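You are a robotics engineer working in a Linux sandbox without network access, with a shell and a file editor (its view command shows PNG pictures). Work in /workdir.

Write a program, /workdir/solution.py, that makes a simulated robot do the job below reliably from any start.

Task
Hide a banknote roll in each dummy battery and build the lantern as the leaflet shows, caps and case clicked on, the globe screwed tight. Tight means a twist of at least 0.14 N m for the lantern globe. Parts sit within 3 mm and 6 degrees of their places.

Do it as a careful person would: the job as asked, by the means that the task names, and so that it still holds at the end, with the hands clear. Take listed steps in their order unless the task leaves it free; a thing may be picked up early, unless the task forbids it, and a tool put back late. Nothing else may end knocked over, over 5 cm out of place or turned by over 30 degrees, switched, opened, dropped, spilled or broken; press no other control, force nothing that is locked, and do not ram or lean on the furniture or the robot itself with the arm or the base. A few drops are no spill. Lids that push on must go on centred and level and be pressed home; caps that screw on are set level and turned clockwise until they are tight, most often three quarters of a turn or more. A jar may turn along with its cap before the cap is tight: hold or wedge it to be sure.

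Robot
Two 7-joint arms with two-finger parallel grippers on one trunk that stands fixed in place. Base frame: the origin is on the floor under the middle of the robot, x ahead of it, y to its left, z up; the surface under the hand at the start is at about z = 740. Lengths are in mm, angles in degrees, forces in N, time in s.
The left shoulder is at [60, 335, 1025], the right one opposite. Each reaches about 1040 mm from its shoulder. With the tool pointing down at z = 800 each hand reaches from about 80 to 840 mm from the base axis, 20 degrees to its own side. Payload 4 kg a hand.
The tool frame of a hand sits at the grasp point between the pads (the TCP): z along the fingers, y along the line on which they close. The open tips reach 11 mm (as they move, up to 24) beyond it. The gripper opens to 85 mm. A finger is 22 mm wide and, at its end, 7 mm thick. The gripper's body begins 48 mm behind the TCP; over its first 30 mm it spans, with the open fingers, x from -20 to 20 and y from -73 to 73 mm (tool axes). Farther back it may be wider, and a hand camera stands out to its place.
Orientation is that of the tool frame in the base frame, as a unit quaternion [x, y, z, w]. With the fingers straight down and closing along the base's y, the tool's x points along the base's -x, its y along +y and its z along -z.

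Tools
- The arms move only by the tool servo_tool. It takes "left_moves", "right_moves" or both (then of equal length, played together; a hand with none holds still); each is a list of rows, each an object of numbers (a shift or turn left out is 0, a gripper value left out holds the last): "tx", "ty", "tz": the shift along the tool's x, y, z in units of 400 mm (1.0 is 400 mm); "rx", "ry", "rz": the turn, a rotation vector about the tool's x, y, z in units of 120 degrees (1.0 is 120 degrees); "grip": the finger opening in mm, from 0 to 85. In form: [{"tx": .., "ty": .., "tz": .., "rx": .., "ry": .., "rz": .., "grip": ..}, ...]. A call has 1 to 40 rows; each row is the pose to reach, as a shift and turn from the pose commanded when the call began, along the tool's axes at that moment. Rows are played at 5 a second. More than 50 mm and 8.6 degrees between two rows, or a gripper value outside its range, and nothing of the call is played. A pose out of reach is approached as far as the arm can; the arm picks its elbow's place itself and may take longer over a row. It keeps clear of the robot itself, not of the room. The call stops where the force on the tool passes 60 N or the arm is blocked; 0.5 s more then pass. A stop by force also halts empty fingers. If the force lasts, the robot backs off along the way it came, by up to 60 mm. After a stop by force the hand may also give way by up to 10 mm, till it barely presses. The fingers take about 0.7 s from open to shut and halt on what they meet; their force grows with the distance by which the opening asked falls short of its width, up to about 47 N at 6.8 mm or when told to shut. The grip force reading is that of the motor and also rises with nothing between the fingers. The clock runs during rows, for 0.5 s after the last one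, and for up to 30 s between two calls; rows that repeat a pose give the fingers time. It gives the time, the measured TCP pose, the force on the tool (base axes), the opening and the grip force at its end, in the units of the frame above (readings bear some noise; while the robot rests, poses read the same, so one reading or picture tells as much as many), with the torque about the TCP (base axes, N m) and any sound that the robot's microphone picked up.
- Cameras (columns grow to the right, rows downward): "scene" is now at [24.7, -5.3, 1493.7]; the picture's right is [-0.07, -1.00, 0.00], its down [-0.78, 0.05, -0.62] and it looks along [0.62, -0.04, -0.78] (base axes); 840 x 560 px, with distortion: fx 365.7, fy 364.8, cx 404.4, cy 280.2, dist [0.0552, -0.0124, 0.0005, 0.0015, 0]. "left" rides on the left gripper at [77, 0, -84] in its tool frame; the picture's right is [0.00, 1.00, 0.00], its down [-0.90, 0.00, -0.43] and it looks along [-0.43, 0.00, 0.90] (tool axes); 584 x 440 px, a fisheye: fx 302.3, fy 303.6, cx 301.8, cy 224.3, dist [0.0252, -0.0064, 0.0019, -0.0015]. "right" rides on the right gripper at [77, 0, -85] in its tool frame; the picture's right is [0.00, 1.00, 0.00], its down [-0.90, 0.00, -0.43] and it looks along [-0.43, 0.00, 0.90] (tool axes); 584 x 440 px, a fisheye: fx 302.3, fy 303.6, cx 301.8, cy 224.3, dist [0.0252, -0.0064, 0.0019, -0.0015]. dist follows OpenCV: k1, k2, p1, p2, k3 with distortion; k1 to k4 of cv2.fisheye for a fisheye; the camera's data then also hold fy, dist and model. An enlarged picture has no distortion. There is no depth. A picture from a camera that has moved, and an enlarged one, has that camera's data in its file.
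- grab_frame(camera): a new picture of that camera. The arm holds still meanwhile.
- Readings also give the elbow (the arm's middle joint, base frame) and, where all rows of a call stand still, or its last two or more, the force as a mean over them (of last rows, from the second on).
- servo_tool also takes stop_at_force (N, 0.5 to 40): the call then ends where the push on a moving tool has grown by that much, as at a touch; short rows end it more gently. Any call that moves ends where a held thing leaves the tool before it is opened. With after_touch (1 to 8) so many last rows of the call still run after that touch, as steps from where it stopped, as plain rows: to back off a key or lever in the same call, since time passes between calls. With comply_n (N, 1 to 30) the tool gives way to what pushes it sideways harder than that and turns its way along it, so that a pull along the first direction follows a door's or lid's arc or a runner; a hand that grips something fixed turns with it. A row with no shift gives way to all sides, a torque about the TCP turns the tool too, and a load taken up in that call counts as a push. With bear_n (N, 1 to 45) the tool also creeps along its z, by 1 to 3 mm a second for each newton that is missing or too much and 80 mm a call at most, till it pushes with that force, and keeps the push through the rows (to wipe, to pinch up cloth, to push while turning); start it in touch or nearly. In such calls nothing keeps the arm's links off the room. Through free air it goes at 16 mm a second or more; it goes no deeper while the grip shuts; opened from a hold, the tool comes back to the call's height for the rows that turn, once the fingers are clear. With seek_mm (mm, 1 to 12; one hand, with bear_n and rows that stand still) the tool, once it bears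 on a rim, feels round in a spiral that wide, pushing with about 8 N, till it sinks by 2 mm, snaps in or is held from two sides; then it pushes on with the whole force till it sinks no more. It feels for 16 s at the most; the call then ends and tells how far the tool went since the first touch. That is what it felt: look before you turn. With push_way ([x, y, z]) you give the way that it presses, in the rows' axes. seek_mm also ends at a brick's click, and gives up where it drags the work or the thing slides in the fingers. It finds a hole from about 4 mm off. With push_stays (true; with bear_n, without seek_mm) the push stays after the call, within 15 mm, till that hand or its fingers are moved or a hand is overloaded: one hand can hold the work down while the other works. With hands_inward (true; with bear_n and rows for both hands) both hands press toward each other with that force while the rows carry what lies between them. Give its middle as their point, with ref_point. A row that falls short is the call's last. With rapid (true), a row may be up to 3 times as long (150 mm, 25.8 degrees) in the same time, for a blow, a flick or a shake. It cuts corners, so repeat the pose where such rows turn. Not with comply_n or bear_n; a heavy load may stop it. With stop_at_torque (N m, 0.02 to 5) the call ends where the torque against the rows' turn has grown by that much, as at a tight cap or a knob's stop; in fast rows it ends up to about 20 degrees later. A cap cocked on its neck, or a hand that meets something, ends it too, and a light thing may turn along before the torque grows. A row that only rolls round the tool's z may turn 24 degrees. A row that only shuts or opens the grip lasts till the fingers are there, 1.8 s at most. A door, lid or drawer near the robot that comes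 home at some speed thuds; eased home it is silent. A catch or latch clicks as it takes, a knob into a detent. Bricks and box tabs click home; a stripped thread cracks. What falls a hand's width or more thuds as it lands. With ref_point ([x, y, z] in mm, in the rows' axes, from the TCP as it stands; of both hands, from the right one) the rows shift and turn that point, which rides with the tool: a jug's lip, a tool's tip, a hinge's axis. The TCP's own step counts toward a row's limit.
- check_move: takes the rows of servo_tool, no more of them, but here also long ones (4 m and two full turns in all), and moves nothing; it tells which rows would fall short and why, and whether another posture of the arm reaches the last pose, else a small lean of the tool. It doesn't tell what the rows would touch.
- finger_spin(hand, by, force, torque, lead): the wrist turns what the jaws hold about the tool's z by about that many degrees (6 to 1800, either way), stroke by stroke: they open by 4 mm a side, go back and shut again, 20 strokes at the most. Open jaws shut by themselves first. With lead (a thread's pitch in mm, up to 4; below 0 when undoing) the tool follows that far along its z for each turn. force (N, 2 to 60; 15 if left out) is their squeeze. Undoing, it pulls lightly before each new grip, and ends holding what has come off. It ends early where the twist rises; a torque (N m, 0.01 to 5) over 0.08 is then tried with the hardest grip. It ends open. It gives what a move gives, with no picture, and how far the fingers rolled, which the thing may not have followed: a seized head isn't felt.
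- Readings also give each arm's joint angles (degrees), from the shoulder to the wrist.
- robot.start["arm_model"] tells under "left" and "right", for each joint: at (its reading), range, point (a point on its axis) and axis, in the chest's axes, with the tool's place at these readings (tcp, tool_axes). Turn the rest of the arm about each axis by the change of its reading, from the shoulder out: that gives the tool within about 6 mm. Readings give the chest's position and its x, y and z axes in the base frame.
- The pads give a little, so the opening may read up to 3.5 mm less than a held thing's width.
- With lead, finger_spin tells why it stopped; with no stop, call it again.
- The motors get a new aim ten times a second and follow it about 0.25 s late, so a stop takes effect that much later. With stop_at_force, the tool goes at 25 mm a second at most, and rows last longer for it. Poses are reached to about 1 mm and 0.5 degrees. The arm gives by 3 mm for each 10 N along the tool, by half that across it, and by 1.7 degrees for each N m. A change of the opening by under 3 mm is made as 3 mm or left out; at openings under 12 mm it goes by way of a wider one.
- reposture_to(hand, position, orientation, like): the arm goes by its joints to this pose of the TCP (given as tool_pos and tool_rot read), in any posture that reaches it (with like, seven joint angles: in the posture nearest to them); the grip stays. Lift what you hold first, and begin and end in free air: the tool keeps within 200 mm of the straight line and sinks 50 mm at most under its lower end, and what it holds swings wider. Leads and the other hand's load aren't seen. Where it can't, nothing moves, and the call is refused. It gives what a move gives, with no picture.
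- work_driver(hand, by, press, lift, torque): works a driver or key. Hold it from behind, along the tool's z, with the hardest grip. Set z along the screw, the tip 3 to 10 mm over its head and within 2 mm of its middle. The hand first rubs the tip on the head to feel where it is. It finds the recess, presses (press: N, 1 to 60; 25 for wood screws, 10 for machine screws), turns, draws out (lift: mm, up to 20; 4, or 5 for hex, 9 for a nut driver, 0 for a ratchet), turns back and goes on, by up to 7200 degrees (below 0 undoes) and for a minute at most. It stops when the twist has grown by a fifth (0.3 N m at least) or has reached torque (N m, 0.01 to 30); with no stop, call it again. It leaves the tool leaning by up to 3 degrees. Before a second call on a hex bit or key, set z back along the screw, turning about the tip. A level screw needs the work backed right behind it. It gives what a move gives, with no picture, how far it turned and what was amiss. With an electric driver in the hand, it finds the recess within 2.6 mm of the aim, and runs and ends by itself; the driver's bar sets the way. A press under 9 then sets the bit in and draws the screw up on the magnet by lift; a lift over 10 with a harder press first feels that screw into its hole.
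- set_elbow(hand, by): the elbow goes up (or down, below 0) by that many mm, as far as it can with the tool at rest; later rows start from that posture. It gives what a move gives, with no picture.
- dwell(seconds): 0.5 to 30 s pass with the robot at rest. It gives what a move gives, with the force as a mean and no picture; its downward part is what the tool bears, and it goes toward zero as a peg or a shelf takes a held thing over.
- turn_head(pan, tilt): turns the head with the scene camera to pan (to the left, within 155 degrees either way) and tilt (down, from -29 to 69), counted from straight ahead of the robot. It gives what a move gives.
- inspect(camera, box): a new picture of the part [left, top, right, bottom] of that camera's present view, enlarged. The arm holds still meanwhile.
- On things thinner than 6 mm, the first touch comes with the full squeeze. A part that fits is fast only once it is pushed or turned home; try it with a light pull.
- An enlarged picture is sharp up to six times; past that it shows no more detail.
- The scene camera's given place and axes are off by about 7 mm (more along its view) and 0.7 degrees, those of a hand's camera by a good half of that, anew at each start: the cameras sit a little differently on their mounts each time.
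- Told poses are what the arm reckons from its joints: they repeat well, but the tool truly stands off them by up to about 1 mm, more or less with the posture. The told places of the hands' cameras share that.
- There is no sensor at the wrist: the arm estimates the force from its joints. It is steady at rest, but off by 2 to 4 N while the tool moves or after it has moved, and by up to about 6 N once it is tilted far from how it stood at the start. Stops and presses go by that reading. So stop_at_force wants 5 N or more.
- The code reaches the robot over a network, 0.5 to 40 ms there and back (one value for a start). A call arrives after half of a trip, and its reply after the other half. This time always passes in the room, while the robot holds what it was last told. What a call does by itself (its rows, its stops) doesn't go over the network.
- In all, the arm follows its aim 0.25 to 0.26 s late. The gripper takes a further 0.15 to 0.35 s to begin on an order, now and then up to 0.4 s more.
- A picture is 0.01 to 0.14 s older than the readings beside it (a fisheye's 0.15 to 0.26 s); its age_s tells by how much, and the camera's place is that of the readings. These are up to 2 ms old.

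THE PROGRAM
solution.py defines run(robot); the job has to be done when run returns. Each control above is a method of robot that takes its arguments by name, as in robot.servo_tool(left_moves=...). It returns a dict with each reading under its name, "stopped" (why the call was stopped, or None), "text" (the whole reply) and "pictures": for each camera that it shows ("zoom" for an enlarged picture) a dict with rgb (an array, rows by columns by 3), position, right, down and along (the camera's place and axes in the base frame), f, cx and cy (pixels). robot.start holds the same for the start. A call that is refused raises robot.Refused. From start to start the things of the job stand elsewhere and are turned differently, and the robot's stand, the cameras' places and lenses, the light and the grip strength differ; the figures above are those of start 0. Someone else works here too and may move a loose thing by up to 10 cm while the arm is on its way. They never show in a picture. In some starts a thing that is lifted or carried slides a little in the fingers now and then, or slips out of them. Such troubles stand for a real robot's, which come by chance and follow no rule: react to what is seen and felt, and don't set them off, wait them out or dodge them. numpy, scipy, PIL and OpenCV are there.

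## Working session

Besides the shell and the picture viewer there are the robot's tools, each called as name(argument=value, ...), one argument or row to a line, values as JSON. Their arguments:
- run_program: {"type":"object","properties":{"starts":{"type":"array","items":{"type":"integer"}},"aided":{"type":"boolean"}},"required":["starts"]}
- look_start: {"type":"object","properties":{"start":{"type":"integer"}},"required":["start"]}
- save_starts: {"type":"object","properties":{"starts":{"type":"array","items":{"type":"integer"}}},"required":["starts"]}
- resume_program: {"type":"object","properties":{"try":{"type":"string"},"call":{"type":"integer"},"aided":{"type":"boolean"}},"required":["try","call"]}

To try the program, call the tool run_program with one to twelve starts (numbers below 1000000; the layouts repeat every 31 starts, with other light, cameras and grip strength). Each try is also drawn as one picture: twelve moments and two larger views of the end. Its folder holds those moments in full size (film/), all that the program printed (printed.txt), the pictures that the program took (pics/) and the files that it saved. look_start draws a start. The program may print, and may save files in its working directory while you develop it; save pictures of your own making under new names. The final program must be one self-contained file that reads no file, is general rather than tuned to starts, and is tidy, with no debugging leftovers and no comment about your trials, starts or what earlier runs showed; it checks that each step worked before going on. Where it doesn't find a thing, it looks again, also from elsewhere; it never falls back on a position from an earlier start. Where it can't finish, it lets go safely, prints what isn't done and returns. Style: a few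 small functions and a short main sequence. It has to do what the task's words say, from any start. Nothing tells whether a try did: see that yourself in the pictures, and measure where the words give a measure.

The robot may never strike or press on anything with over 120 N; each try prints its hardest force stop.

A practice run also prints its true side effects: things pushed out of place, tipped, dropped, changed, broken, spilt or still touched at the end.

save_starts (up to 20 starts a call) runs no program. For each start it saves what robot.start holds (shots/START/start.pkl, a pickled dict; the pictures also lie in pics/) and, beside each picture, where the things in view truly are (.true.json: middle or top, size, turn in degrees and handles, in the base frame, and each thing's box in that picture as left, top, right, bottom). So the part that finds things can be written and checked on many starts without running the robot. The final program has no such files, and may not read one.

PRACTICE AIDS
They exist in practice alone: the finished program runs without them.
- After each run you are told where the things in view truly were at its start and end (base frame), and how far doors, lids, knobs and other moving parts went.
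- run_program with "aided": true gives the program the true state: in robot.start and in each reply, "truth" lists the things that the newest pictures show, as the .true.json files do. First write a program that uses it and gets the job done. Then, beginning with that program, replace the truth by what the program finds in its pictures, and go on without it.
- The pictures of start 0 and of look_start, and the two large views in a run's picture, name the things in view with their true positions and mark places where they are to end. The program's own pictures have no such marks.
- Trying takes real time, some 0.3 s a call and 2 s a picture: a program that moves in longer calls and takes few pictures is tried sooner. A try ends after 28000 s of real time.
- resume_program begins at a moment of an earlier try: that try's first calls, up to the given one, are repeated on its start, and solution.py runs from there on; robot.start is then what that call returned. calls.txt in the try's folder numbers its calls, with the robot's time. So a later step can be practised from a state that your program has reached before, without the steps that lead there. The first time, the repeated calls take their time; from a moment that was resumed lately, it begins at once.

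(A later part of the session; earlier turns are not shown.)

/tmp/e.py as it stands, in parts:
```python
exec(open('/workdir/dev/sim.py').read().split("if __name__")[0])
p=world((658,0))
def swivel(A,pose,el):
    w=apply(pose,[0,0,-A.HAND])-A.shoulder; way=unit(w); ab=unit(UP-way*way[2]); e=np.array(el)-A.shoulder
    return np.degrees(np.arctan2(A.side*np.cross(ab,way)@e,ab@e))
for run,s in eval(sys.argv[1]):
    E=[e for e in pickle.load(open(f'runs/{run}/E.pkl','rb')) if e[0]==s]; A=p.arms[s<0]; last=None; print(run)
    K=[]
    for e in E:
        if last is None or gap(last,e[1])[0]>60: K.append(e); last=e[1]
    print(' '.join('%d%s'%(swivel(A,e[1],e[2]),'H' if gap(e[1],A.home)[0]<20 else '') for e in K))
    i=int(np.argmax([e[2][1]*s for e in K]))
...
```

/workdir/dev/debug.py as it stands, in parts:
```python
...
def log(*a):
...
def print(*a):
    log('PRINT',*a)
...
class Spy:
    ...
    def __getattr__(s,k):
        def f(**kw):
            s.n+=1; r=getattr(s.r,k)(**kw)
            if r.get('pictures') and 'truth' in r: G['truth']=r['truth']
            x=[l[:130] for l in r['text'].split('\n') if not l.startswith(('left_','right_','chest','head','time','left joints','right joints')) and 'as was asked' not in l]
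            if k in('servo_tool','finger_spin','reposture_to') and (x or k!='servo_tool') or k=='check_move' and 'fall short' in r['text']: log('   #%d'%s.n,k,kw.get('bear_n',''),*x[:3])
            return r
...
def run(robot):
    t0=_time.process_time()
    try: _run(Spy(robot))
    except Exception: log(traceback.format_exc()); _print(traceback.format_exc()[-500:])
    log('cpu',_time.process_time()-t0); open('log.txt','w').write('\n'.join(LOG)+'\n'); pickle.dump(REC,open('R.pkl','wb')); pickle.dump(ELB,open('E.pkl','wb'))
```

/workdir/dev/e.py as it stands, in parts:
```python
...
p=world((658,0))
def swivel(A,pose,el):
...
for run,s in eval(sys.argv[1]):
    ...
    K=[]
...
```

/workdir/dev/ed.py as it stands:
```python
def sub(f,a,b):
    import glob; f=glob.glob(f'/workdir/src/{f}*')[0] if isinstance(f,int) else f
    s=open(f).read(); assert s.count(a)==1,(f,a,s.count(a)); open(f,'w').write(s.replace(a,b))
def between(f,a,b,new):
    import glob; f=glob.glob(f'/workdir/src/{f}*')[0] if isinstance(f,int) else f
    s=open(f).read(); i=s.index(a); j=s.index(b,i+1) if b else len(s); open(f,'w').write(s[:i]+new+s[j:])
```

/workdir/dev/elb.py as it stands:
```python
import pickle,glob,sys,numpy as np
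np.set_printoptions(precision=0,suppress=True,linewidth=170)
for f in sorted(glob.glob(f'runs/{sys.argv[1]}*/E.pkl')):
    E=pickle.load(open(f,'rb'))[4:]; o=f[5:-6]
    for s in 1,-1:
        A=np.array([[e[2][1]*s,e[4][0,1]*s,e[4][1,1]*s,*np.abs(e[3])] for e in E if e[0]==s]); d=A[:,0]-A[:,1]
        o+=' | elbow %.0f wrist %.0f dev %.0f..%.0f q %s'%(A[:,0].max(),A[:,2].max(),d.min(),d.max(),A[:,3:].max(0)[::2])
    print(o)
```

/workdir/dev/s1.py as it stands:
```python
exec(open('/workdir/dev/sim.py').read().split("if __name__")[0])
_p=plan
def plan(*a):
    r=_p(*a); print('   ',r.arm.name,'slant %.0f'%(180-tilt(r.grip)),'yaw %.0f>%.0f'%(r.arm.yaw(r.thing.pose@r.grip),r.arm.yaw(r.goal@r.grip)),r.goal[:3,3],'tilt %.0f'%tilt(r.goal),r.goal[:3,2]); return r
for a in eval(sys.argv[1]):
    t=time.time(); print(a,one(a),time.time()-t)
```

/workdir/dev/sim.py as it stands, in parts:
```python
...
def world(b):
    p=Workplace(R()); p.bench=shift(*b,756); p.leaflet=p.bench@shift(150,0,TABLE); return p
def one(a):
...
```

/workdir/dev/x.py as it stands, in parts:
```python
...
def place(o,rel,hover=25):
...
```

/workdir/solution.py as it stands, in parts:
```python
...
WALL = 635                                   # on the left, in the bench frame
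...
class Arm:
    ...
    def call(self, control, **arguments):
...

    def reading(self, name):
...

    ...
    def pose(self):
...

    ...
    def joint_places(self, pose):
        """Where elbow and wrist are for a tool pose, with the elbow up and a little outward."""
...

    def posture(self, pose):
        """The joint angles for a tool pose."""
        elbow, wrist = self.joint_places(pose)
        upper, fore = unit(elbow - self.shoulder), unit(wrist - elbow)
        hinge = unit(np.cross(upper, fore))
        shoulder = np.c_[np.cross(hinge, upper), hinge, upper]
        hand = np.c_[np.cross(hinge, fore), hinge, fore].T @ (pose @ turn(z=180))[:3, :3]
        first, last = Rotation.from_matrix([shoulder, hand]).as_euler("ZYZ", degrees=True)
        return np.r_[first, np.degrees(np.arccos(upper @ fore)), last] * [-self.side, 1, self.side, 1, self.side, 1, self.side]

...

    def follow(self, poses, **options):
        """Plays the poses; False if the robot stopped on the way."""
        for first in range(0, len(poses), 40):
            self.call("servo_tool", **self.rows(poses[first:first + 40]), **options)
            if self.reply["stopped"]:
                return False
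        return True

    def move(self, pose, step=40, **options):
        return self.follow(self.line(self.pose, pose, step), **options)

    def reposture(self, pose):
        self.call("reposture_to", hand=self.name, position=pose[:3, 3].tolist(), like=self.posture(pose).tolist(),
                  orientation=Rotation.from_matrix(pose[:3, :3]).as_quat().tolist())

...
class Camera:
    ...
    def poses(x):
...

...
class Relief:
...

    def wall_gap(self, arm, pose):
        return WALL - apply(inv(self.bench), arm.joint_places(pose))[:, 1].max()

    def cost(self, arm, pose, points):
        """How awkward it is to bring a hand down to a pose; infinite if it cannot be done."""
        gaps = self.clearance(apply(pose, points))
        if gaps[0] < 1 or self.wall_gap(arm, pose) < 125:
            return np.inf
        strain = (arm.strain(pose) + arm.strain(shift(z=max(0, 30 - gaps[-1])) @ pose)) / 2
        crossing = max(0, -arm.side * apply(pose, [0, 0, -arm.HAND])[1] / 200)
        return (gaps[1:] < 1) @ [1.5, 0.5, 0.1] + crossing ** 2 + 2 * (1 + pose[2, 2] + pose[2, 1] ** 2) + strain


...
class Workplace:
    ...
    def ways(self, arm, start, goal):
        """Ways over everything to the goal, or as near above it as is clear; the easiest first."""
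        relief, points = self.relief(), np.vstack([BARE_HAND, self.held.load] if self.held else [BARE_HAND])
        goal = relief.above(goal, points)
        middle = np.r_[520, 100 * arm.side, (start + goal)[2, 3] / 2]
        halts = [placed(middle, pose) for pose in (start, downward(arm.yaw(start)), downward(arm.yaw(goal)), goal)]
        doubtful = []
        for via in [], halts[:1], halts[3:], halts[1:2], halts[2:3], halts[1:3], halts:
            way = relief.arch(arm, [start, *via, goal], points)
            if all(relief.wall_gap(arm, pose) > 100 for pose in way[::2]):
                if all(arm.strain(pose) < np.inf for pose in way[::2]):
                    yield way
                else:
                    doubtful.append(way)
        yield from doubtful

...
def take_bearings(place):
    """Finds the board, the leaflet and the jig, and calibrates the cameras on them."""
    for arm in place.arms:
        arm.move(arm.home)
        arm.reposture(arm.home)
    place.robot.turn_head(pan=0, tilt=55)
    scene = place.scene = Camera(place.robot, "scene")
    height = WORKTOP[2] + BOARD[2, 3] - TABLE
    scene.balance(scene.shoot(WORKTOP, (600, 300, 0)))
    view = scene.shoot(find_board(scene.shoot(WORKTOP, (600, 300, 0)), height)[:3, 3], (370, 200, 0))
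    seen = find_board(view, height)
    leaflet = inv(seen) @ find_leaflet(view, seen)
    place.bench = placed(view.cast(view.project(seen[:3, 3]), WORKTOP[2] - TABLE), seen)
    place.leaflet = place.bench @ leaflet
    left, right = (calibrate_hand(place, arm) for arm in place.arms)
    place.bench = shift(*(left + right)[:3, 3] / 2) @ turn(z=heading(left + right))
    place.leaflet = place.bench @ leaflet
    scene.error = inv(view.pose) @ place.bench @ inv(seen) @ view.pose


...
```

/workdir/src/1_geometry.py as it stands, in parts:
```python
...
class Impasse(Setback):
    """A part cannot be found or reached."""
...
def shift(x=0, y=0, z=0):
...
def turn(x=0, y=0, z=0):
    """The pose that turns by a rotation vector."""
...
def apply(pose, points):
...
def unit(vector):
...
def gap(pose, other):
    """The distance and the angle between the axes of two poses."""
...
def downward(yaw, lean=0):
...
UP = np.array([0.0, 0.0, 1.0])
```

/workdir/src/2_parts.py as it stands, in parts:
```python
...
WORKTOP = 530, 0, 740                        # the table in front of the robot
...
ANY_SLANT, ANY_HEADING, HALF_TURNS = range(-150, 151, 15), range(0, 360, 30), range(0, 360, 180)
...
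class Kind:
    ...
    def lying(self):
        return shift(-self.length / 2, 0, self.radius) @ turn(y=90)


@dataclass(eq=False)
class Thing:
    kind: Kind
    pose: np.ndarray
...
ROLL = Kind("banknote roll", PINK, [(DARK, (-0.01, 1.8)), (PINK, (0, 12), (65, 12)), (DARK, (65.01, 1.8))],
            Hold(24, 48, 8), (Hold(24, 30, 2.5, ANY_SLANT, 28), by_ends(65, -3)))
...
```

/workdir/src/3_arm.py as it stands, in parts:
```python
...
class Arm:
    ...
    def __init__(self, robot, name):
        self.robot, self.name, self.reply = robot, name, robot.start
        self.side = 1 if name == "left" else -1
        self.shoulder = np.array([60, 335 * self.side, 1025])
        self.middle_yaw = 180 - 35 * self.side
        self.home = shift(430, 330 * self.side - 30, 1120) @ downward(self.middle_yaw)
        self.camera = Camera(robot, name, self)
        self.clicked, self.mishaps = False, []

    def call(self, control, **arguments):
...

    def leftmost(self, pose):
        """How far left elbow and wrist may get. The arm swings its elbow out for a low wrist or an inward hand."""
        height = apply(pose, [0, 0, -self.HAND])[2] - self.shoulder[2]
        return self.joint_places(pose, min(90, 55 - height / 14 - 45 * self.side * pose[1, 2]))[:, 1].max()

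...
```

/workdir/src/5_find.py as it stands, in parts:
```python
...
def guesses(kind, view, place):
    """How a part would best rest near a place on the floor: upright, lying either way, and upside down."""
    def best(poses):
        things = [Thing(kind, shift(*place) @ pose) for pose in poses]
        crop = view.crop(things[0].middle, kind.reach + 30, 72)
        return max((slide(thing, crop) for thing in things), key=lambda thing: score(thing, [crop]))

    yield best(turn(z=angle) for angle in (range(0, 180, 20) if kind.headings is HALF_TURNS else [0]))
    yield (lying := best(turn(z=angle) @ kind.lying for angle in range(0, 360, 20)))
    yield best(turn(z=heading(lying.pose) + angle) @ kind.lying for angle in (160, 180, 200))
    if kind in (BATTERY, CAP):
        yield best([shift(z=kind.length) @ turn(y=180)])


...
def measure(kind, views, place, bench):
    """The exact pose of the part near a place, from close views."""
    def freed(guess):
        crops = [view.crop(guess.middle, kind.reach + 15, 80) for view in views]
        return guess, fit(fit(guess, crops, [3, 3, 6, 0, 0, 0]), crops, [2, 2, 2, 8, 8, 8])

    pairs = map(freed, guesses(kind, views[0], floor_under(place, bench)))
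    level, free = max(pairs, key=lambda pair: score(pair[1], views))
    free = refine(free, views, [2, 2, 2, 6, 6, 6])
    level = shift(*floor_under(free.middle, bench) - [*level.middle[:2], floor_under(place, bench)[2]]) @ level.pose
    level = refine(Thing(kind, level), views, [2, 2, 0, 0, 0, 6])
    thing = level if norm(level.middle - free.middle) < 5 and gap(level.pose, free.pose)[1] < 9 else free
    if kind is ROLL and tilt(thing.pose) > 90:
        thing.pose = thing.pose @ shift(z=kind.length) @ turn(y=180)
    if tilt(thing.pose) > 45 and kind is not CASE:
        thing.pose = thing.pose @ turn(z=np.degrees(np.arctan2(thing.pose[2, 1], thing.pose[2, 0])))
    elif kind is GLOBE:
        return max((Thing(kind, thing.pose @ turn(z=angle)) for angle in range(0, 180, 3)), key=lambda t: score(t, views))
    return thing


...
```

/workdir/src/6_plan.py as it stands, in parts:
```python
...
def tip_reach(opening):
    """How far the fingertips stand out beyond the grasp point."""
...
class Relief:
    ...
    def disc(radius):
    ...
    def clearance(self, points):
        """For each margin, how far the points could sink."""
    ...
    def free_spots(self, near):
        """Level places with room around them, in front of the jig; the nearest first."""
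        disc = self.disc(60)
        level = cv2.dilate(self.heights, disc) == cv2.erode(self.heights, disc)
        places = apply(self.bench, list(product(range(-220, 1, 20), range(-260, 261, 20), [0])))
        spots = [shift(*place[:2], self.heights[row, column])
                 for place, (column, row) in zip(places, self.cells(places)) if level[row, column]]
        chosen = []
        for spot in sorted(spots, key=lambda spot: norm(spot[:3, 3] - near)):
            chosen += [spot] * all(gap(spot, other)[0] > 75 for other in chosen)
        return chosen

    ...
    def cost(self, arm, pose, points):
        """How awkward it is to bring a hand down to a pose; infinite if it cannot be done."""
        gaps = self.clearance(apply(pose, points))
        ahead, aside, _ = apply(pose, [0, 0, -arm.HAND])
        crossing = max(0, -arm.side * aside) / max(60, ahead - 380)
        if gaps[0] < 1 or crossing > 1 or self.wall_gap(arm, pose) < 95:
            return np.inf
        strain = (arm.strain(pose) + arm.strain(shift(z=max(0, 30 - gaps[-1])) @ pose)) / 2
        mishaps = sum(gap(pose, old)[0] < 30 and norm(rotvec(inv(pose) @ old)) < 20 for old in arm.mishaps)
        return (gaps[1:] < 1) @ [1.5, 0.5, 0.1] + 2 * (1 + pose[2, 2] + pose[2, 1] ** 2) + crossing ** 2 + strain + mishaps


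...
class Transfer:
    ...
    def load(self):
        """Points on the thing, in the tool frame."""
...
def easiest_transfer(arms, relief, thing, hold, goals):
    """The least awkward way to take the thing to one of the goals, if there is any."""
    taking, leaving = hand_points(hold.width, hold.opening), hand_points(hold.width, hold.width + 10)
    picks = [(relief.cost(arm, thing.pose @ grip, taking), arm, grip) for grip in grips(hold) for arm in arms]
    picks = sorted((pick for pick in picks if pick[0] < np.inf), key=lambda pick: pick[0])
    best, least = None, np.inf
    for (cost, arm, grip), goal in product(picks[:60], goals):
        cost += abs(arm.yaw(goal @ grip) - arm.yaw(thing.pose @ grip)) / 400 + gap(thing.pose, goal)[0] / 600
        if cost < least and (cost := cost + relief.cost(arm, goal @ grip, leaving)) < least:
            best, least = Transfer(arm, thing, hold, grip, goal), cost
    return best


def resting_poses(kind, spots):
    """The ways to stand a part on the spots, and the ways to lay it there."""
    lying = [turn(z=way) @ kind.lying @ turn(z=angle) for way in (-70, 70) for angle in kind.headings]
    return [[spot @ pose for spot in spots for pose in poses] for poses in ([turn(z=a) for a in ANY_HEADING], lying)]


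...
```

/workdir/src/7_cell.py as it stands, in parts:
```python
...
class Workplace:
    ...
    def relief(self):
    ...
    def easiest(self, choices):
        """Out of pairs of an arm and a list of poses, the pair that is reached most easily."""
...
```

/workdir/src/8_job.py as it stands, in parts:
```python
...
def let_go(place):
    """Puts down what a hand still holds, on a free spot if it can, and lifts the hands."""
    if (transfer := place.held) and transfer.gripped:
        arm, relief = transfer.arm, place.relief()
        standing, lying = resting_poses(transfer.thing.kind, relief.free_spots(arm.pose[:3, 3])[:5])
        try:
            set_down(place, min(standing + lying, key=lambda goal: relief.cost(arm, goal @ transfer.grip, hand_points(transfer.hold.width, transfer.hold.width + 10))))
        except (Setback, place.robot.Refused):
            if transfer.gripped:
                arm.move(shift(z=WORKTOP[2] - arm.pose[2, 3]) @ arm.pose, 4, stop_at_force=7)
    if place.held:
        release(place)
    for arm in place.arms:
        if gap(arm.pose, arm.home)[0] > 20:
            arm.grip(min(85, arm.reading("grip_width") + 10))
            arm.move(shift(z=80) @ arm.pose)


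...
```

```bash
cd /workdir && sed -i 's/picks\[:60\]/picks/' src/6_plan.py && sed -i 's/shift(150,0,TABLE)/shift(165,0,TABLE)/' dev/sim.py; python3 dev/s1.py "[((658,50),1,0,500,90,1),((658,50),1,85,-130,0,1),((658,50),1,137,100,90,1),((658,50),1,137,-60,90,1),((658,50),0,141,100,90,1),((658,50),0,141,-60,90,1),((658,50),2,141,100,90,0),((658,50),2,141,-60,90,2),((658,50),2,-100,100,90,2),((658,50),4,118,-60,90,1)]"
```

```text
    left slant 105 yaw 90>70 [426.88 179.46 752.  ] tilt 90 [0.34 0.94 0.  ]
    left slant 105 yaw 70>70 [426.88 179.46 752.  ] tilt 90 [0.34 0.94 0.  ]
    left slant 105 yaw 70>70 [426.88 179.46 752.  ] tilt 90 [0.34 0.94 0.  ]
    left slant 105 yaw 70>70 [426.88 179.46 752.  ] tilt 90 [0.34 0.94 0.  ]
((658, 50), 1, 0, 500, 90, 1) L 21.914257526397705
    right slant 105 yaw 180>250 [ 646.88 -120.54  760.  ] tilt 90 [0.34 0.94 0.  ]
    right slant 75 yaw 250>270 [ 598. -150.  748.] tilt 0 [0. 0. 1.]
    right slant 10 yaw 240>240 [658.   30.4 772. ] tilt 0 [0. 0. 1.]
((658, 50), 1, 85, -130, 0, 1) 3 8.464388608932495
    left slant 90 yaw 180>160 [ 566.88 -100.54  760.  ] tilt 90 [0.34 0.94 0.  ]
    right slant 75 yaw 250>270 [ 598. -150.  748.] tilt 0 [0. 0. 1.]
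    right slant 10 yaw 240>240 [658.   30.4 772. ] tilt 0 [0. 0. 1.]
((658, 50), 1, 137, 100, 90, 1) 3 12.240671873092651
    right slant 90 yaw 180>160 [ 646.88 -120.54  760.  ] tilt 90 [0.34 0.94 0.  ]
    right slant 75 yaw 250>270 [ 598. -150.  748.] tilt 0 [0. 0. 1.]
    right slant 10 yaw 240>240 [658.   30.4 772. ] tilt 0 [0. 0. 1.]
((658, 50), 1, 137, -60, 90, 1) 3 11.831228733062744
    left slant 90 yaw 180>160 [568.08 -97.26 765.  ] tilt 90 [0.34 0.94 0.  ]
    left slant 60 yaw 250>90 [ 598. -150.  748.] tilt 0 [0. 0. 1.]
    right slant 10 yaw 240>240 [658.   30.4 760. ] tilt 0 [0. 0. 1.]
((658, 50), 0, 141, 100, 90, 1) 3 10.671760559082031
    right slant 90 yaw 180>160 [ 648.08 -117.26  765.  ] tilt 90 [0.34 0.94 0.  ]
    left slant 60 yaw 250>90 [ 598. -150.  748.] tilt 0 [0. 0. 1.]
    right slant 10 yaw 240>240 [658.   30.4 760. ] tilt 0 [0. 0. 1.]
((658, 50), 0, 141, -60, 90, 1) 3 10.929096460342407
    left slant 20 yaw 180>120 [658.   30.4 813. ] tilt 0 [0. 0. 1.]
((658, 50), 2, 141, 100, 90, 0) 1 1.1039347648620605
((658, 50), 2, 141, -60, 90, 2) N 17.939839601516724
    left slant 135 yaw 60>70 [434.24 159.66 757.  ] tilt 90 [0.34 0.94 0.  ]
    left slant 90 yaw 70>70 [434.24  99.66 757.  ] tilt 90 [0.34 0.94 0.  ]
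    left slant 90 yaw 70>70 [434.24  59.66 757.  ] tilt 90 [0.34 0.94 0.  ]
    left slant 45 yaw 70>30 [438. 130. 740.] tilt 0 [0. 0. 1.]
((658, 50), 2, -100, 100, 90, 2) L 59.02322316169739
    left slant 60 yaw 270>45 [438.  10. 740.] tilt 0 [0. 0. 1.]
    left slant 0 yaw 165>105 [658.  50. 848.] tilt 0 [0. 0. 1.]
((658, 50), 4, 118, -60, 90, 1) 2 2.514939546585083
```

```bash
cd /workdir && python3 - <<'E'
exec(open('dev/ed.py').read())
sub(6,"max(60, ahead - 380)","max(120, ahead - 350)")
sub(6,"self.disc(60)","self.disc(36)")
sub(6,"range(-220, 1, 20), range(-260, 261, 20)","range(-200, 1, 20), range(-240, 241, 20)")
between(6,'def resting_poses',None,'''def resting_poses(kind, spots, relief):
    """The ways to stand a part on the spots, and the ways to lay it there."""
    def fits(pose):
        return relief.clearance(apply(pose, kind.hulls).reshape(-1, 3))[2] > -1

    standing = [turn(z=angle) for angle in ANY_HEADING]
    lying = [turn(z=way) @ kind.lying @ turn(z=angle) for way in (-80, 80) for angle in kind.headings]
    return [list(filter(fits, (spot @ pose for spot in spots for pose in poses))) for poses in (standing, lying)]


def plan(arms, relief, thing, seat):
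    """A transfer into the seat; failing that, one that stands the thing up or lays it where it is easier to take."""
    def into_seat(pose):
        return easiest_transfer(arms, relief, Thing(kind, pose), kind.fitting, [seat @ turn(z=a) for a in kind.headings])

    kind = thing.kind
    if transfer := into_seat(thing.pose):
        return transfer
    spots = list(islice(filter(into_seat, relief.free_spots(np.average([thing.middle, WORKTOP], 0, [1, 3]))), 6))
    either_end = [thing] + [Thing(kind, thing.pose @ kind.upside_down)] * (kind is ROLL)
    for hold, goals, thing in product(kind.turning, resting_poses(kind, spots, relief), either_end):
        if transfer := easiest_transfer(arms, relief, thing, hold, goals):
            return transfer
    raise Impasse(f"no hand can get at the {kind.name}")

''')
sub(2,'''@ turn(y=90)
''','''@ turn(y=90)

    @cached_property
    def upside_down(self):
        return shift(z=self.length) @ turn(y=180)
''')
sub(5,"[shift(z=kind.length) @ turn(y=180)]","[kind.upside_down]")
sub(5,"thing.pose @ shift(z=kind.length) @ turn(y=180)","thing.pose @ kind.upside_down")
sub(8,"[:3, 3])[:5])","[:3, 3])[:6], relief)")
E
python3 dev/s1.py "[((658,50),1,0,500,90,1),((658,50),1,85,-130,0,1),((608,-100),0,141,100,90,1),((658,50),2,141,-60,90,2),((608,-100),2,-100,100,90,2),((658,50),3,85,-114,53,1)]"
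```

```text
    left slant 45 yaw 90>60 [558. 210. 748.] tilt 0 [0. 0. 1.]
((658, 50), 1, 0, 500, 90, 1) a 3.4896352291107178
    right slant 60 yaw 180>90 [658. -50. 748.] tilt 0 [0. 0. 1.]
    right slant 10 yaw 210>210 [658.   30.4 772. ] tilt 0 [0. 0. 1.]
((658, 50), 1, 85, -130, 0, 1) 2 5.298564910888672
    left slant 90 yaw 180>170 [522.96 -28.57 765.  ] tilt 90 [0.17 0.98 0.  ]
    right slant 60 yaw 260>300 [528.  80. 748.] tilt 0 [0. 0. 1.]
    right slant 10 yaw 255>255 [ 608.  -119.6  760. ] tilt 0 [0. 0. 1.]
((608, -100), 0, 141, 100, 90, 1) 3 8.256551504135132
((658, 50), 2, 141, -60, 90, 2) N 10.172284603118896
    right slant 120 yaw 270>280 [506.09 -69.17 765.  ] tilt 90 [ 0.17 -0.98  0.  ]
    right slant 30 yaw 280>300 [ 608.  -119.6  813. ] tilt 0 [0. 0. 1.]
((608, -100), 2, -100, 100, 90, 2) 2 19.964912176132202
    left slant 90 yaw 53>15 [558.  50. 748.] tilt 0 [0. 0. 1.]
    left slant 0 yaw 120>90 [658.  50. 761.] tilt 0 [0. 0. 1.]
((658, 50), 3, 85, -114, 53, 1) 2 1.452416181564331
```

```bash
cd /workdir && cat > dev/drop.py <<'E'

# ======== development: deliberate drops
DROP_P={'battery':.4,'banknote roll':.4,'cap':.4,'case':.4,'globe':.5}
_sd=set_down; _follow=Arm.follow
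def set_down(place,goal):
    rng=G.setdefault('rng',np.random.default_rng(int(abs(sum(place.robot.start['left_tool_pos']))*10)))
    if rng.random()<DROP_P[place.held.thing.kind.name]: G['drop']=int(rng.integers(5,14))
    _sd(place,goal)
def _f(s,poses,**o):
    n=G.pop('drop',None) if G['place'].held and G['place'].held.arm is s else None
    if n is None: return _follow(s,poses,**o)
    rows=s.rows(poses[:n+2]); R=rows[s.name+'_moves']
    for r in R[-3:]: r['grip']=min(85,G['place'].held.hold.width+14)
    s.call('servo_tool',**rows); log('DROP',G['place'].held.thing.kind.name,s.pose[:3,3]); s.reply['text']+='left the tool'; return False
Arm.follow=_f
E
cat src/*.py dev/debug.py > solution.py
cat > dev/sum.sh <<'E'
for d in runs/$1_start*; do echo "== $d $(tail -1 $d/log.txt) $(grep -o 'leant on.*N h' $d/log.txt | head -1)"; grep -h PRINT $d/log.txt | cut -c12-130 | grep -v 'is built' | sed 's/Trying again: //' | uniq -c | sed 's/^ *//' | tr '\n' ' '; echo; done
E
```

```text
(no output)
```

run_program(
  starts=[6,9,10,11,12,15],
  aided=true,
)

```text
start 6: the program ran to its end; ended at 142 s after 97 calls; force stops 0; side effects: none; picture: runs/026_start6/film.png
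truly, at the start (base frame, mm): dummy battery middle [741.0, 68.0, 777.0], turned 59.0 degrees; pink banknote roll middle [760.0, -111.0, 780.0], turned -117.0 degrees; dummy battery middle [682.0, 53.0, 777.0], turned 148.0 degrees; pink banknote roll middle [666.0, 123.0, 780.0], turned -72.0 degrees; battery cap middle [648.0, 206.0, 759.0], turned 113.0 degrees; battery cap middle [509.0, 148.0, 756.0], turned -111.0 degrees; lantern case middle [638.0, -163.0, 771.0], turned 112.0 degrees; lantern globe middle [581.0, -284.0, 776.0], turned 8.0 degrees; lantern foot middle [658.0, -50.0, 765.0], turned -90.0 degrees; red parts board middle [648.0, -50.0, 748.0], turned -90.0 degrees
truly, at the end (base frame, mm): dummy battery middle [747.0, -32.0, 777.0], turned 61.0 degrees; pink banknote roll middle [760.0, -111.0, 780.0], turned -117.0 degrees; dummy battery middle [658.0, -30.0, 789.0], turned 145.0 degrees; pink banknote roll middle [666.0, 123.0, 780.0], turned -72.0 degrees; battery cap middle [648.0, 206.0, 759.0], turned 113.0 degrees; battery cap middle [509.0, 148.0, 756.0], turned -111.0 degrees; lantern case middle [638.0, -163.0, 771.0], turned 112.0 degrees; lantern globe middle [579.0, -271.0, 776.0], turned 93.0 degrees; lantern foot middle [658.0, -50.0, 765.0], turned -90.0 degrees; red parts board middle [648.0, -50.0, 748.0], turned -90.0 degrees; lantern leaflet middle [906.0, -41.0, 873.0], turned -86.0 degrees
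.py", line 1114, in g
    r=f(*a,**k); after(r,*a,**k); return r
  File "solution.py", line 1000, in come_down
    arm, (tool,) = place.easiest([[seat @ shift(z=height + tip_reach(opening)) @ downward(yaw)] for yaw in headings])
                   ~~~~~~~~~~~~~^^^^^^^^^^^^^^^^^^^^^^^^^^^^^^^^^^^^^^^^^^^^^^^^^^^^^^^^^^^^^^^^^^^^^^^^^^^^^^^^^^^^^
  File "solution.py", line 834, in easiest
    for arm, poses in choices]
        ^^^^^^^^^^
ValueError: not enough values to unpack (expected 2, got 1)

start 9: the program ran to its end; ended at 131 s after 94 calls; force stops 0; side effects: none; picture: runs/026_start9/film.png
truly, at the start (base frame, mm): dummy battery middle [738.0, 83.0, 777.0], turned 9.0 degrees; pink banknote roll middle [633.0, 148.0, 780.0], turned -105.0 degrees; dummy battery middle [694.0, 221.0, 777.0], turned -80.0 degrees; pink banknote roll middle [750.0, 214.0, 780.0], turned 137.0 degrees; battery cap middle [571.0, 147.0, 759.0], turned 88.0 degrees; battery cap middle [566.0, 99.0, 759.0], turned -89.0 degrees; lantern case middle [631.0, -86.0, 771.0], turned 70.0 degrees; lantern globe middle [546.0, -178.0, 776.0], turned 102.0 degrees; lantern foot middle [658.0, 50.0, 765.0], turned -90.0 degrees; red parts board middle [648.0, 50.0, 748.0], turned -90.0 degrees
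truly, at the end (base frame, mm): dummy battery middle [658.0, 70.0, 789.0], turned 6.0 degrees; pink banknote roll middle [633.0, 148.0, 780.0], turned -105.0 degrees; dummy battery middle [694.0, 221.0, 777.0], turned -80.0 degrees; pink banknote roll middle [750.0, 214.0, 780.0], turned 137.0 degrees; battery cap middle [571.0, 147.0, 759.0], turned 88.0 degrees; battery cap middle [566.0, 99.0, 759.0], turned -89.0 degrees; lantern case middle [631.0, -86.0, 771.0], turned 70.0 degrees; lantern globe middle [558.0, -176.0, 776.0], turned 17.0 degrees; lantern foot middle [658.0, 50.0, 765.0], turned -90.0 degrees; red parts board middle [648.0, 50.0, 748.0], turned -90.0 degrees; lantern leaflet middle [917.0, -26.0, 873.0], turned -85.0 degrees
.py", line 1114, in g
    r=f(*a,**k); after(r,*a,**k); return r
  File "solution.py", line 1000, in come_down
    arm, (tool,) = place.easiest([[seat @ shift(z=height + tip_reach(opening)) @ downward(yaw)] for yaw in headings])
                   ~~~~~~~~~~~~~^^^^^^^^^^^^^^^^^^^^^^^^^^^^^^^^^^^^^^^^^^^^^^^^^^^^^^^^^^^^^^^^^^^^^^^^^^^^^^^^^^^^^
  File "solution.py", line 834, in easiest
    for arm, poses in choices]
        ^^^^^^^^^^
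ValueError: not enough values to unpack (expected 2, got 1)

start 10: the program ran to its end; ended at 129 s after 94 calls; force stops 0; side effects: none; picture: runs/026_start10/film.png
truly, at the start (base frame, mm): dummy battery middle [692.0, -127.0, 777.0], turned -26.0 degrees; pink banknote roll middle [704.0, -72.0, 780.0], turned -25.0 degrees; dummy battery middle [677.0, 11.0, 777.0], turned -44.0 degrees; pink banknote roll middle [583.0, -8.0, 780.0], turned -164.0 degrees; battery cap middle [493.0, -171.0, 759.0], turned -40.0 degrees; battery cap middle [675.0, 149.0, 759.0], turned 91.0 degrees; lantern case middle [632.0, -259.0, 771.0], turned -18.0 degrees; lantern globe middle [519.0, 14.0, 776.0], turned 151.0 degrees; lantern foot middle [608.0, -100.0, 765.0], turned -90.0 degrees; red parts board middle [598.0, -100.0, 748.0], turned -90.0 degrees
truly, at the end (base frame, mm): dummy battery middle [609.0, -119.0, 789.0], turned -31.0 degrees; pink banknote roll middle [704.0, -72.0, 780.0], turned -25.0 degrees; dummy battery middle [677.0, 11.0, 777.0], turned -44.0 degrees; pink banknote roll middle [583.0, -8.0, 780.0], turned -164.0 degrees; battery cap middle [493.0, -171.0, 759.0], turned -40.0 degrees; battery cap middle [675.0, 149.0, 759.0], turned 91.0 degrees; lantern case middle [632.0, -259.0, 771.0], turned -18.0 degrees; lantern globe middle [525.0, 25.0, 776.0], turned 66.0 degrees; lantern foot middle [609.0, -100.0, 765.0], turned -90.0 degrees; red parts board middle [598.0, -100.0, 748.0], turned -90.0 degrees; lantern leaflet middle [856.0, 3.0, 873.0], turned -93.0 degrees
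.py", line 1114, in g
    r=f(*a,**k); after(r,*a,**k); return r
  File "solution.py", line 1000, in come_down
    arm, (tool,) = place.easiest([[seat @ shift(z=height + tip_reach(opening)) @ downward(yaw)] for yaw in headings])
                   ~~~~~~~~~~~~~^^^^^^^^^^^^^^^^^^^^^^^^^^^^^^^^^^^^^^^^^^^^^^^^^^^^^^^^^^^^^^^^^^^^^^^^^^^^^^^^^^^^^
  File "solution.py", line 834, in easiest
    for arm, poses in choices]
        ^^^^^^^^^^
ValueError: not enough values to unpack (expected 2, got 1)

start 11: the program ran to its end; ended at 130 s after 94 calls; force stops 0; side effects: none; picture: runs/026_start11/film.png
truly, at the start (base frame, mm): dummy battery middle [686.0, 37.0, 777.0], turned -13.0 degrees; pink banknote roll middle [556.0, 217.0, 780.0], turned -1.0 degrees; dummy battery middle [683.0, -22.0, 777.0], turned 75.0 degrees; pink banknote roll middle [690.0, 203.0, 780.0], turned 142.0 degrees; battery cap middle [484.0, 27.0, 759.0], turned -79.0 degrees; battery cap middle [477.0, 292.0, 755.0], turned 25.0 degrees; lantern case middle [656.0, -188.0, 771.0], turned 85.0 degrees; lantern globe middle [507.0, -97.0, 776.0], turned -4.0 degrees; lantern foot middle [608.0, 0.0, 765.0], turned -90.0 degrees; red parts board middle [598.0, 0.0, 748.0], turned -90.0 degrees
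truly, at the end (base frame, mm): dummy battery middle [686.0, 37.0, 777.0], turned -13.0 degrees; pink banknote roll middle [556.0, 217.0, 780.0], turned -1.0 degrees; dummy battery middle [608.0, -20.0, 789.0], turned 70.0 degrees; pink banknote roll middle [690.0, 203.0, 780.0], turned 142.0 degrees; battery cap middle [484.0, 27.0, 759.0], turned -79.0 degrees; battery cap middle [477.0, 292.0, 755.0], turned 25.0 degrees; lantern case middle [656.0, -188.0, 771.0], turned 85.0 degrees; lantern globe middle [508.0, -93.0, 776.0], turned 75.0 degrees; lantern foot middle [608.0, 0.0, 765.0], turned -90.0 degrees; red parts board middle [598.0, 0.0, 748.0], turned -90.0 degrees; lantern leaflet middle [861.0, -22.0, 873.0], turned -94.0 degrees
.py", line 1114, in g
    r=f(*a,**k); after(r,*a,**k); return r
  File "solution.py", line 1000, in come_down
    arm, (tool,) = place.easiest([[seat @ shift(z=height + tip_reach(opening)) @ downward(yaw)] for yaw in headings])
                   ~~~~~~~~~~~~~^^^^^^^^^^^^^^^^^^^^^^^^^^^^^^^^^^^^^^^^^^^^^^^^^^^^^^^^^^^^^^^^^^^^^^^^^^^^^^^^^^^^^
  File "solution.py", line 834, in easiest
    for arm, poses in choices]
        ^^^^^^^^^^
ValueError: not enough values to unpack (expected 2, got 1)

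start 12: the program ran to its end; ended at 129 s after 94 calls; force stops 0; side effects: none; picture: runs/026_start12/film.png
truly, at the start (base frame, mm): dummy battery middle [711.0, 97.0, 777.0], turned -21.0 degrees; pink banknote roll middle [619.0, 203.0, 780.0], turned -99.0 degrees; dummy battery middle [696.0, 243.0, 777.0], turned 150.0 degrees; pink banknote roll middle [593.0, 250.0, 780.0], turned -90.0 degrees; battery cap middle [469.0, -37.0, 759.0], turned 105.0 degrees; battery cap middle [526.0, -67.0, 759.0], turned 175.0 degrees; lantern case middle [566.0, -137.0, 771.0], turned 124.0 degrees; lantern globe middle [486.0, 33.0, 776.0], turned 124.0 degrees; lantern foot middle [608.0, 50.0, 765.0], turned -90.0 degrees; red parts board middle [598.0, 50.0, 748.0], turned -90.0 degrees
truly, at the end (base frame, mm): dummy battery middle [607.0, 69.0, 789.0], turned -26.0 degrees; pink banknote roll middle [619.0, 203.0, 780.0], turned -99.0 degrees; dummy battery middle [696.0, 243.0, 777.0], turned 149.0 degrees; pink banknote roll middle [593.0, 250.0, 780.0], turned -90.0 degrees; battery cap middle [469.0, -37.0, 759.0], turned 105.0 degrees; battery cap middle [526.0, -67.0, 759.0], turned 175.0 degrees; lantern case middle [566.0, -137.0, 771.0], turned 124.0 degrees; lantern globe middle [496.0, 41.0, 776.0], turned 39.0 degrees; lantern foot middle [608.0, 50.0, 765.0], turned -90.0 degrees; red parts board middle [598.0, 50.0, 748.0], turned -90.0 degrees; lantern leaflet middle [870.0, 24.0, 873.0], turned -87.0 degrees
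.py", line 1114, in g
    r=f(*a,**k); after(r,*a,**k); return r
  File "solution.py", line 1000, in come_down
    arm, (tool,) = place.easiest([[seat @ shift(z=height + tip_reach(opening)) @ downward(yaw)] for yaw in headings])
                   ~~~~~~~~~~~~~^^^^^^^^^^^^^^^^^^^^^^^^^^^^^^^^^^^^^^^^^^^^^^^^^^^^^^^^^^^^^^^^^^^^^^^^^^^^^^^^^^^^^
  File "solution.py", line 834, in easiest
    for arm, poses in choices]
        ^^^^^^^^^^
ValueError: not enough values to unpack (expected 2, got 1)

start 15: the program ran to its end; ended at 127 s after 94 calls; force stops 0; side effects: none; picture: runs/026_start15/film.png
truly, at the start (base frame, mm): dummy battery middle [632.0, -198.0, 777.0], turned -3.0 degrees; pink banknote roll middle [758.0, -129.0, 780.0], turned 13.0 degrees; dummy battery middle [603.0, 40.0, 777.0], turned 84.0 degrees; pink banknote roll middle [672.0, 94.0, 780.0], turned -63.0 degrees; battery cap middle [529.0, 33.0, 759.0], turned 28.0 degrees; battery cap middle [614.0, 154.0, 759.0], turned 60.0 degrees; lantern case middle [744.0, -223.0, 771.0], turned 33.0 degrees; lantern globe middle [659.0, -354.0, 776.0], turned -66.0 degrees; lantern foot middle [658.0, -100.0, 765.0], turned -90.0 degrees; red parts board middle [648.0, -100.0, 748.0], turned -90.0 degrees
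truly, at the end (base frame, mm): dummy battery middle [658.0, -120.0, 789.0], turned -10.0 degrees; pink banknote roll middle [758.0, -129.0, 780.0], turned 13.0 degrees; dummy battery middle [603.0, 40.0, 777.0], turned 84.0 degrees; pink banknote roll middle [672.0, 94.0, 780.0], turned -63.0 degrees; battery cap middle [529.0, 33.0, 759.0], turned 28.0 degrees; battery cap middle [614.0, 154.0, 759.0], turned 60.0 degrees; lantern case middle [744.0, -223.0, 771.0], turned 33.0 degrees; lantern globe middle [659.0, -354.0, 776.0], turned -52.0 degrees; lantern foot middle [658.0, -100.0, 765.0], turned -90.0 degrees; red parts board middle [648.0, -100.0, 748.0], turned -90.0 degrees; lantern leaflet middle [926.0, -154.0, 873.0], turned -89.0 degrees
.py", line 1114, in g
    r=f(*a,**k); after(r,*a,**k); return r
  File "solution.py", line 1000, in come_down
    arm, (tool,) = place.easiest([[seat @ shift(z=height + tip_reach(opening)) @ downward(yaw)] for yaw in headings])
                   ~~~~~~~~~~~~~^^^^^^^^^^^^^^^^^^^^^^^^^^^^^^^^^^^^^^^^^^^^^^^^^^^^^^^^^^^^^^^^^^^^^^^^^^^^^^^^^^^^^
  File "solution.py", line 834, in easiest
    for arm, poses in choices]
        ^^^^^^^^^^
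ValueError: not enough values to unpack (expected 2, got 1)
```

```bash
cd /workdir && sh dev/sum.sh 026; python3 dev/elb.py 026 | cut -c1-70; grep -h ' cal ' runs/026*/log.txt | sed 's/.*\] \[/[/' | paste - -
```

```text
== runs/026_start10  129 cpu 12.91 

== runs/026_start11  130 cpu 12.61 

== runs/026_start12  129 cpu 12.93 

== runs/026_start15  127 cpu 12.57 

== runs/026_start6  142 cpu 12.40 

== runs/026_start9  131 cpu 12.34 

026_start10 | elbow 450 wrist 301 dev 10..68 q [ 48.  77.  61. 108.] |
026_start11 | elbow 417 wrist 301 dev 5..67 q [44. 65. 54. 92.] | elbo
026_start12 | elbow 433 wrist 299 dev 14..75 q [46. 71. 55. 94.] | elb
026_start15 | elbow 467 wrist 302 dev 16..67 q [ 49.  82.  61. 105.] |
026_start6 | elbow 466 wrist 302 dev 17..71 q [ 50.  82.  62. 102.] | 
026_start9 | elbow 428 wrist 300 dev 14..68 q [45. 69. 55. 95.] | elbo
[ 609.1 -100.4  756. ] 0.35	[ 607.9 -100.2  756. ] -0.04
[608.1   0.7 756. ] -0.15	[607.8   0.6 756. ] 0.17
[608.2  48.8 756. ] 0.48	[608.   49.8 756. ] -0.20
[ 656.7 -100.1  756. ] 0.25	[ 658.1 -100.3  756. ] 0.10
[657.6 -50.2 756. ] -0.01	[657.4 -49.1 756. ] -0.08
[657.8  50.  756. ] 0.08	[657.8  49.9 756. ] -0.03
```

```bash
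cd /workdir && python3 - <<'E'
exec(open('dev/ed.py').read())
sub(8,"    arm, (tool,) = place.easiest([[seat @ shift(z=height + tip_reach(opening)) @ downward(yaw)] for yaw in headings])\n",
"    tools = [[seat @ shift(z=height + tip_reach(opening)) @ downward(yaw)] for yaw in headings]\n    arm, (tool,) = place.easiest(product(place.arms, tools))\n")
E
python3 dev/e.py "[('026_start15',1)]"; cat > dev/sw2.py <<'E'
exec(open('/workdir/dev/e.py').read().split('for run')[0])
D=[]
for f in glob.glob(f'runs/{sys.argv[1]}*/E.pkl'):
    last=None
    for e in pickle.load(open(f,'rb'))[4:]:
        if last is not None and gap(last,e[1])[0]<20: continue
        last=e[1]; A=p.arms[e[0]<0]; w=e[4][1]-A.shoulder; s=e[0]; out=s*unit(np.cross(UP,w))
        D.append([*w*[1,s,1],swivel(A,e[1],e[2]),-out@e[1][:3,2],unit(w*[1,1,0])@e[1][:3,2],e[3][6]*s,e[2][1]*s])
D=np.array(D); X=np.c_[np.ones(len(D)),D[:,:3]/100,D[:,4:6],D[:,6]/100]; c=np.linalg.lstsq(X,D[:,3],rcond=None)[0]; print(c,np.percentile(D[:,3]-X@c,[0,5,50,95,99,100]))
E
python3 dev/sw2.py '02[56]'
```

```text
026_start15
2H 55 51 44 40 32 27 36H
  tcp [ 604. -140.  878.] wrist [ 538.  -93. 1177.] elb [ 392.  180. 1236.] sw 40 [ 26.  60. -45.  53.  46.  65. -48.]
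  tcp [568. -76. 922.] wrist [ 506.  -28. 1221.] elb [ 356.  235. 1308.] sw 32 [ 19.  48. -41.  69.  37.  60. -76.]
  tcp [ 599. -104.  851.] wrist [ 533.  -59. 1149.] elb [ 375.  188. 1265.] sw 27 [  25.   56.  -32.   64.   35.   54. -104.]
  tcp [ 431.  300. 1120.] wrist [ 432.  302. 1430.] elb [ 165.  467. 1409.] sw 36 [-49.  25. -82.  82.  24.  93.   5.]
[11.42  2.81 -1.94 -2.86 32.23  2.55 -4.48] [-53.67 -17.05  -0.35  20.36  27.37  39.  ]
```

```bash
cd /workdir && python3 - <<'E'
exec(open('dev/ed.py').read())
between(3,'    def follow','    def move','''    def follow(self, poses, **options):
        """Plays the poses, few at a time while the elbow is near the wall; False if the robot stopped on the way."""
        while poses:
            if self.wall - self.reading("elbow")[1] < 150:
                with suppress(self.robot.Refused):
                    self.call("set_elbow", hand=self.name, by=100)
            count = 40 if options else int(np.clip((self.wall - self.reading("elbow")[1] - 90) / 25, 2, 40))
            self.call("servo_tool", **self.rows(poses[:count]), **options)
            if self.reply["stopped"]:
                return False
            poses = poses[count:]
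        return True

''')
sub(3,"        self.clicked, self.mishaps = False, []\n","        self.wall = 500                        # taken to be close by until the bench is found\n        self.clicked, self.mishaps = False, []\n")
between(6,'    def wall_gap','    def cost','')
sub(6,"self.wall_gap(arm, pose)","arm.wall_gap(pose)")
sub(7,"relief.wall_gap(arm, pose)","arm.wall_gap(pose)")
between(3,'    def leftmost','    def posture','''    def wall_gap(self, pose):
        """How near the wall elbow or wrist may get. The elbow swings out for a low wrist or a hand that points in."""
        height = apply(pose, [0, 0, -self.HAND])[2] - self.shoulder[2]
        return self.wall - self.joint_places(pose, min(90, 55 - height / 14 - 45 * self.side * pose[1, 2]))[:, 1].max()

''')
sub(7,"    left, right = (calibrate","    for arm in place.arms:\n        arm.wall = place.bench[1, 3] + WALL\n    left, right = (calibrate")
sub('dev/debug.py',"'finger_spin','reposture_to')","'finger_spin','set_elbow')")
sub('dev/debug.py',"kw.get('bear_n',''),","kw.get('bear_n',r.get('left_elbow') if k=='set_elbow' else ''),")
sub('dev/debug.py',"format_exc()[-500:]","format_exc()[-100:]")
E
cat src/*.py dev/debug.py > solution.py
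```

```text
(no output)
```

run_program(
  starts=[10,15],
  aided=true,
)

```text
start 10: the program ran to its end; ended at 865 s after 522 calls; force stops 0; side effects: none; picture: runs/027_start10/film.png
truly, at the start (base frame, mm): dummy battery middle [692.0, -127.0, 777.0], turned -26.0 degrees; pink banknote roll middle [704.0, -72.0, 780.0], turned -25.0 degrees; dummy battery middle [677.0, 11.0, 777.0], turned -44.0 degrees; pink banknote roll middle [583.0, -8.0, 780.0], turned -164.0 degrees; battery cap middle [493.0, -171.0, 759.0], turned -40.0 degrees; battery cap middle [675.0, 149.0, 759.0], turned 91.0 degrees; lantern case middle [632.0, -259.0, 771.0], turned -18.0 degrees; lantern globe middle [519.0, 14.0, 776.0], turned 151.0 degrees; lantern foot middle [608.0, -100.0, 765.0], turned -90.0 degrees; red parts board middle [598.0, -100.0, 748.0], turned -90.0 degrees
truly, at the end (base frame, mm): pink banknote roll middle [608.0, -120.0, 795.0], turned -2.0 degrees; dummy battery middle [608.0, -80.0, 789.0], turned -47.0 degrees; pink banknote roll middle [609.0, -80.0, 795.0], turned -163.0 degrees; battery cap middle [608.0, -120.0, 823.0], turned -46.0 degrees; battery cap middle [608.0, -80.0, 823.0], turned 83.0 degrees; lantern case middle [608.0, -100.0, 818.0], turned 90.0 degrees; lantern globe middle [608.0, -100.0, 884.0], turned -91.0 degrees
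The lantern is built.

start 15: the program ran to its end; ended at 896 s after 546 calls; force stops 0; side effects: none; picture: runs/027_start15/film.png
truly, at the start (base frame, mm): dummy battery middle [632.0, -198.0, 777.0], turned -3.0 degrees; pink banknote roll middle [758.0, -129.0, 780.0], turned 13.0 degrees; dummy battery middle [603.0, 40.0, 777.0], turned 84.0 degrees; pink banknote roll middle [672.0, 94.0, 780.0], turned -63.0 degrees; battery cap middle [529.0, 33.0, 759.0], turned 28.0 degrees; battery cap middle [614.0, 154.0, 759.0], turned 60.0 degrees; lantern case middle [744.0, -223.0, 771.0], turned 33.0 degrees; lantern globe middle [659.0, -354.0, 776.0], turned -66.0 degrees; lantern foot middle [658.0, -100.0, 765.0], turned -90.0 degrees; red parts board middle [648.0, -100.0, 748.0], turned -90.0 degrees
truly, at the end (base frame, mm): dummy battery middle [657.0, -120.0, 789.0], turned -12.0 degrees; dummy battery middle [658.0, -81.0, 789.0], turned 77.0 degrees; pink banknote roll middle [658.0, -81.0, 795.0], turned -60.0 degrees; battery cap middle [658.0, -81.0, 823.0], turned 25.0 degrees; battery cap middle [657.0, -120.0, 823.0], turned 57.0 degrees; lantern case middle [658.0, -100.0, 818.0], turned 90.0 degrees; lantern globe middle [658.0, -100.0, 884.0], turned -90.0 degrees
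The lantern is built.
```

```bash
cd /workdir && sh dev/sum.sh 027; python3 dev/elb.py 027 | cut -c1-70; grep -h set_elbow runs/027*15/log.txt | head -5; grep -c set_elbow runs/027*/log.txt;  python3 dev/e.py "[('027_start15',1)]"
```

```text
== runs/027_start10  865 cpu 88.58 

== runs/027_start15  896 cpu 95.53 

027_start10 | elbow 412 wrist 301 dev -94..70 q [ 44.  63.  37. 128.] 
027_start15 | elbow 413 wrist 302 dev -71..59 q [ 42.  63.  56. 100.] 
  19    #23 set_elbow [130.0, 388.8, 1436.1] left hand out of reach, approached as far as the arm can: row 1
  68    #67 set_elbow [205.1, 355.1, 1419.0] left hand out of reach, approached as far as the arm can: row 1
runs/027_start10/log.txt:3
runs/027_start15/log.txt:2
027_start15
12 5 2H 21 29 36 42 50 45 41 33 24 20 26 27 27 11 14 18 22 24 23 21 18 16 10 17 20 22 24 26 26 37 36 38 30 24 19 15 9H 12 16 19 24 28 29 23 20 15 10H 13 17 20 22 25 24 22 20 14
  tcp [ 598. -103.  851.] wrist [ 533.  -57. 1150.] elb [ 360.  174. 1276.] sw 20 [  28.   54.  -24.   64.   26.   52. -100.]
  tcp [537.  44. 948.] wrist [ 514.   92. 1253.] elb [ 319.  316. 1357.] sw 26 [  5.  38. -41.  80.  22.  61. -62.]
  tcp [ 498.  135. 1011.] wrist [ 493.  167. 1319.] elb [ 268.  374. 1388.] sw 27 [-10.  31. -50.  83.  20.  72. -38.]
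  tcp [ 476.  190. 1046.] wrist [ 477.  212. 1355.] elb [ 230.  401. 1403.] sw 27 [-20.  27. -56.  84.  18.  78. -23.]
  tcp [ 446.  264. 1095.] wrist [ 448.  272. 1405.] elb [ 150.  367. 1434.] sw 11 [-18.  14. -35.  84.   6.  84.  12.]
```

```bash
cd /workdir && cat src/*.py dev/debug.py dev/drop.py > solution.py
```

```text
(no output)
```

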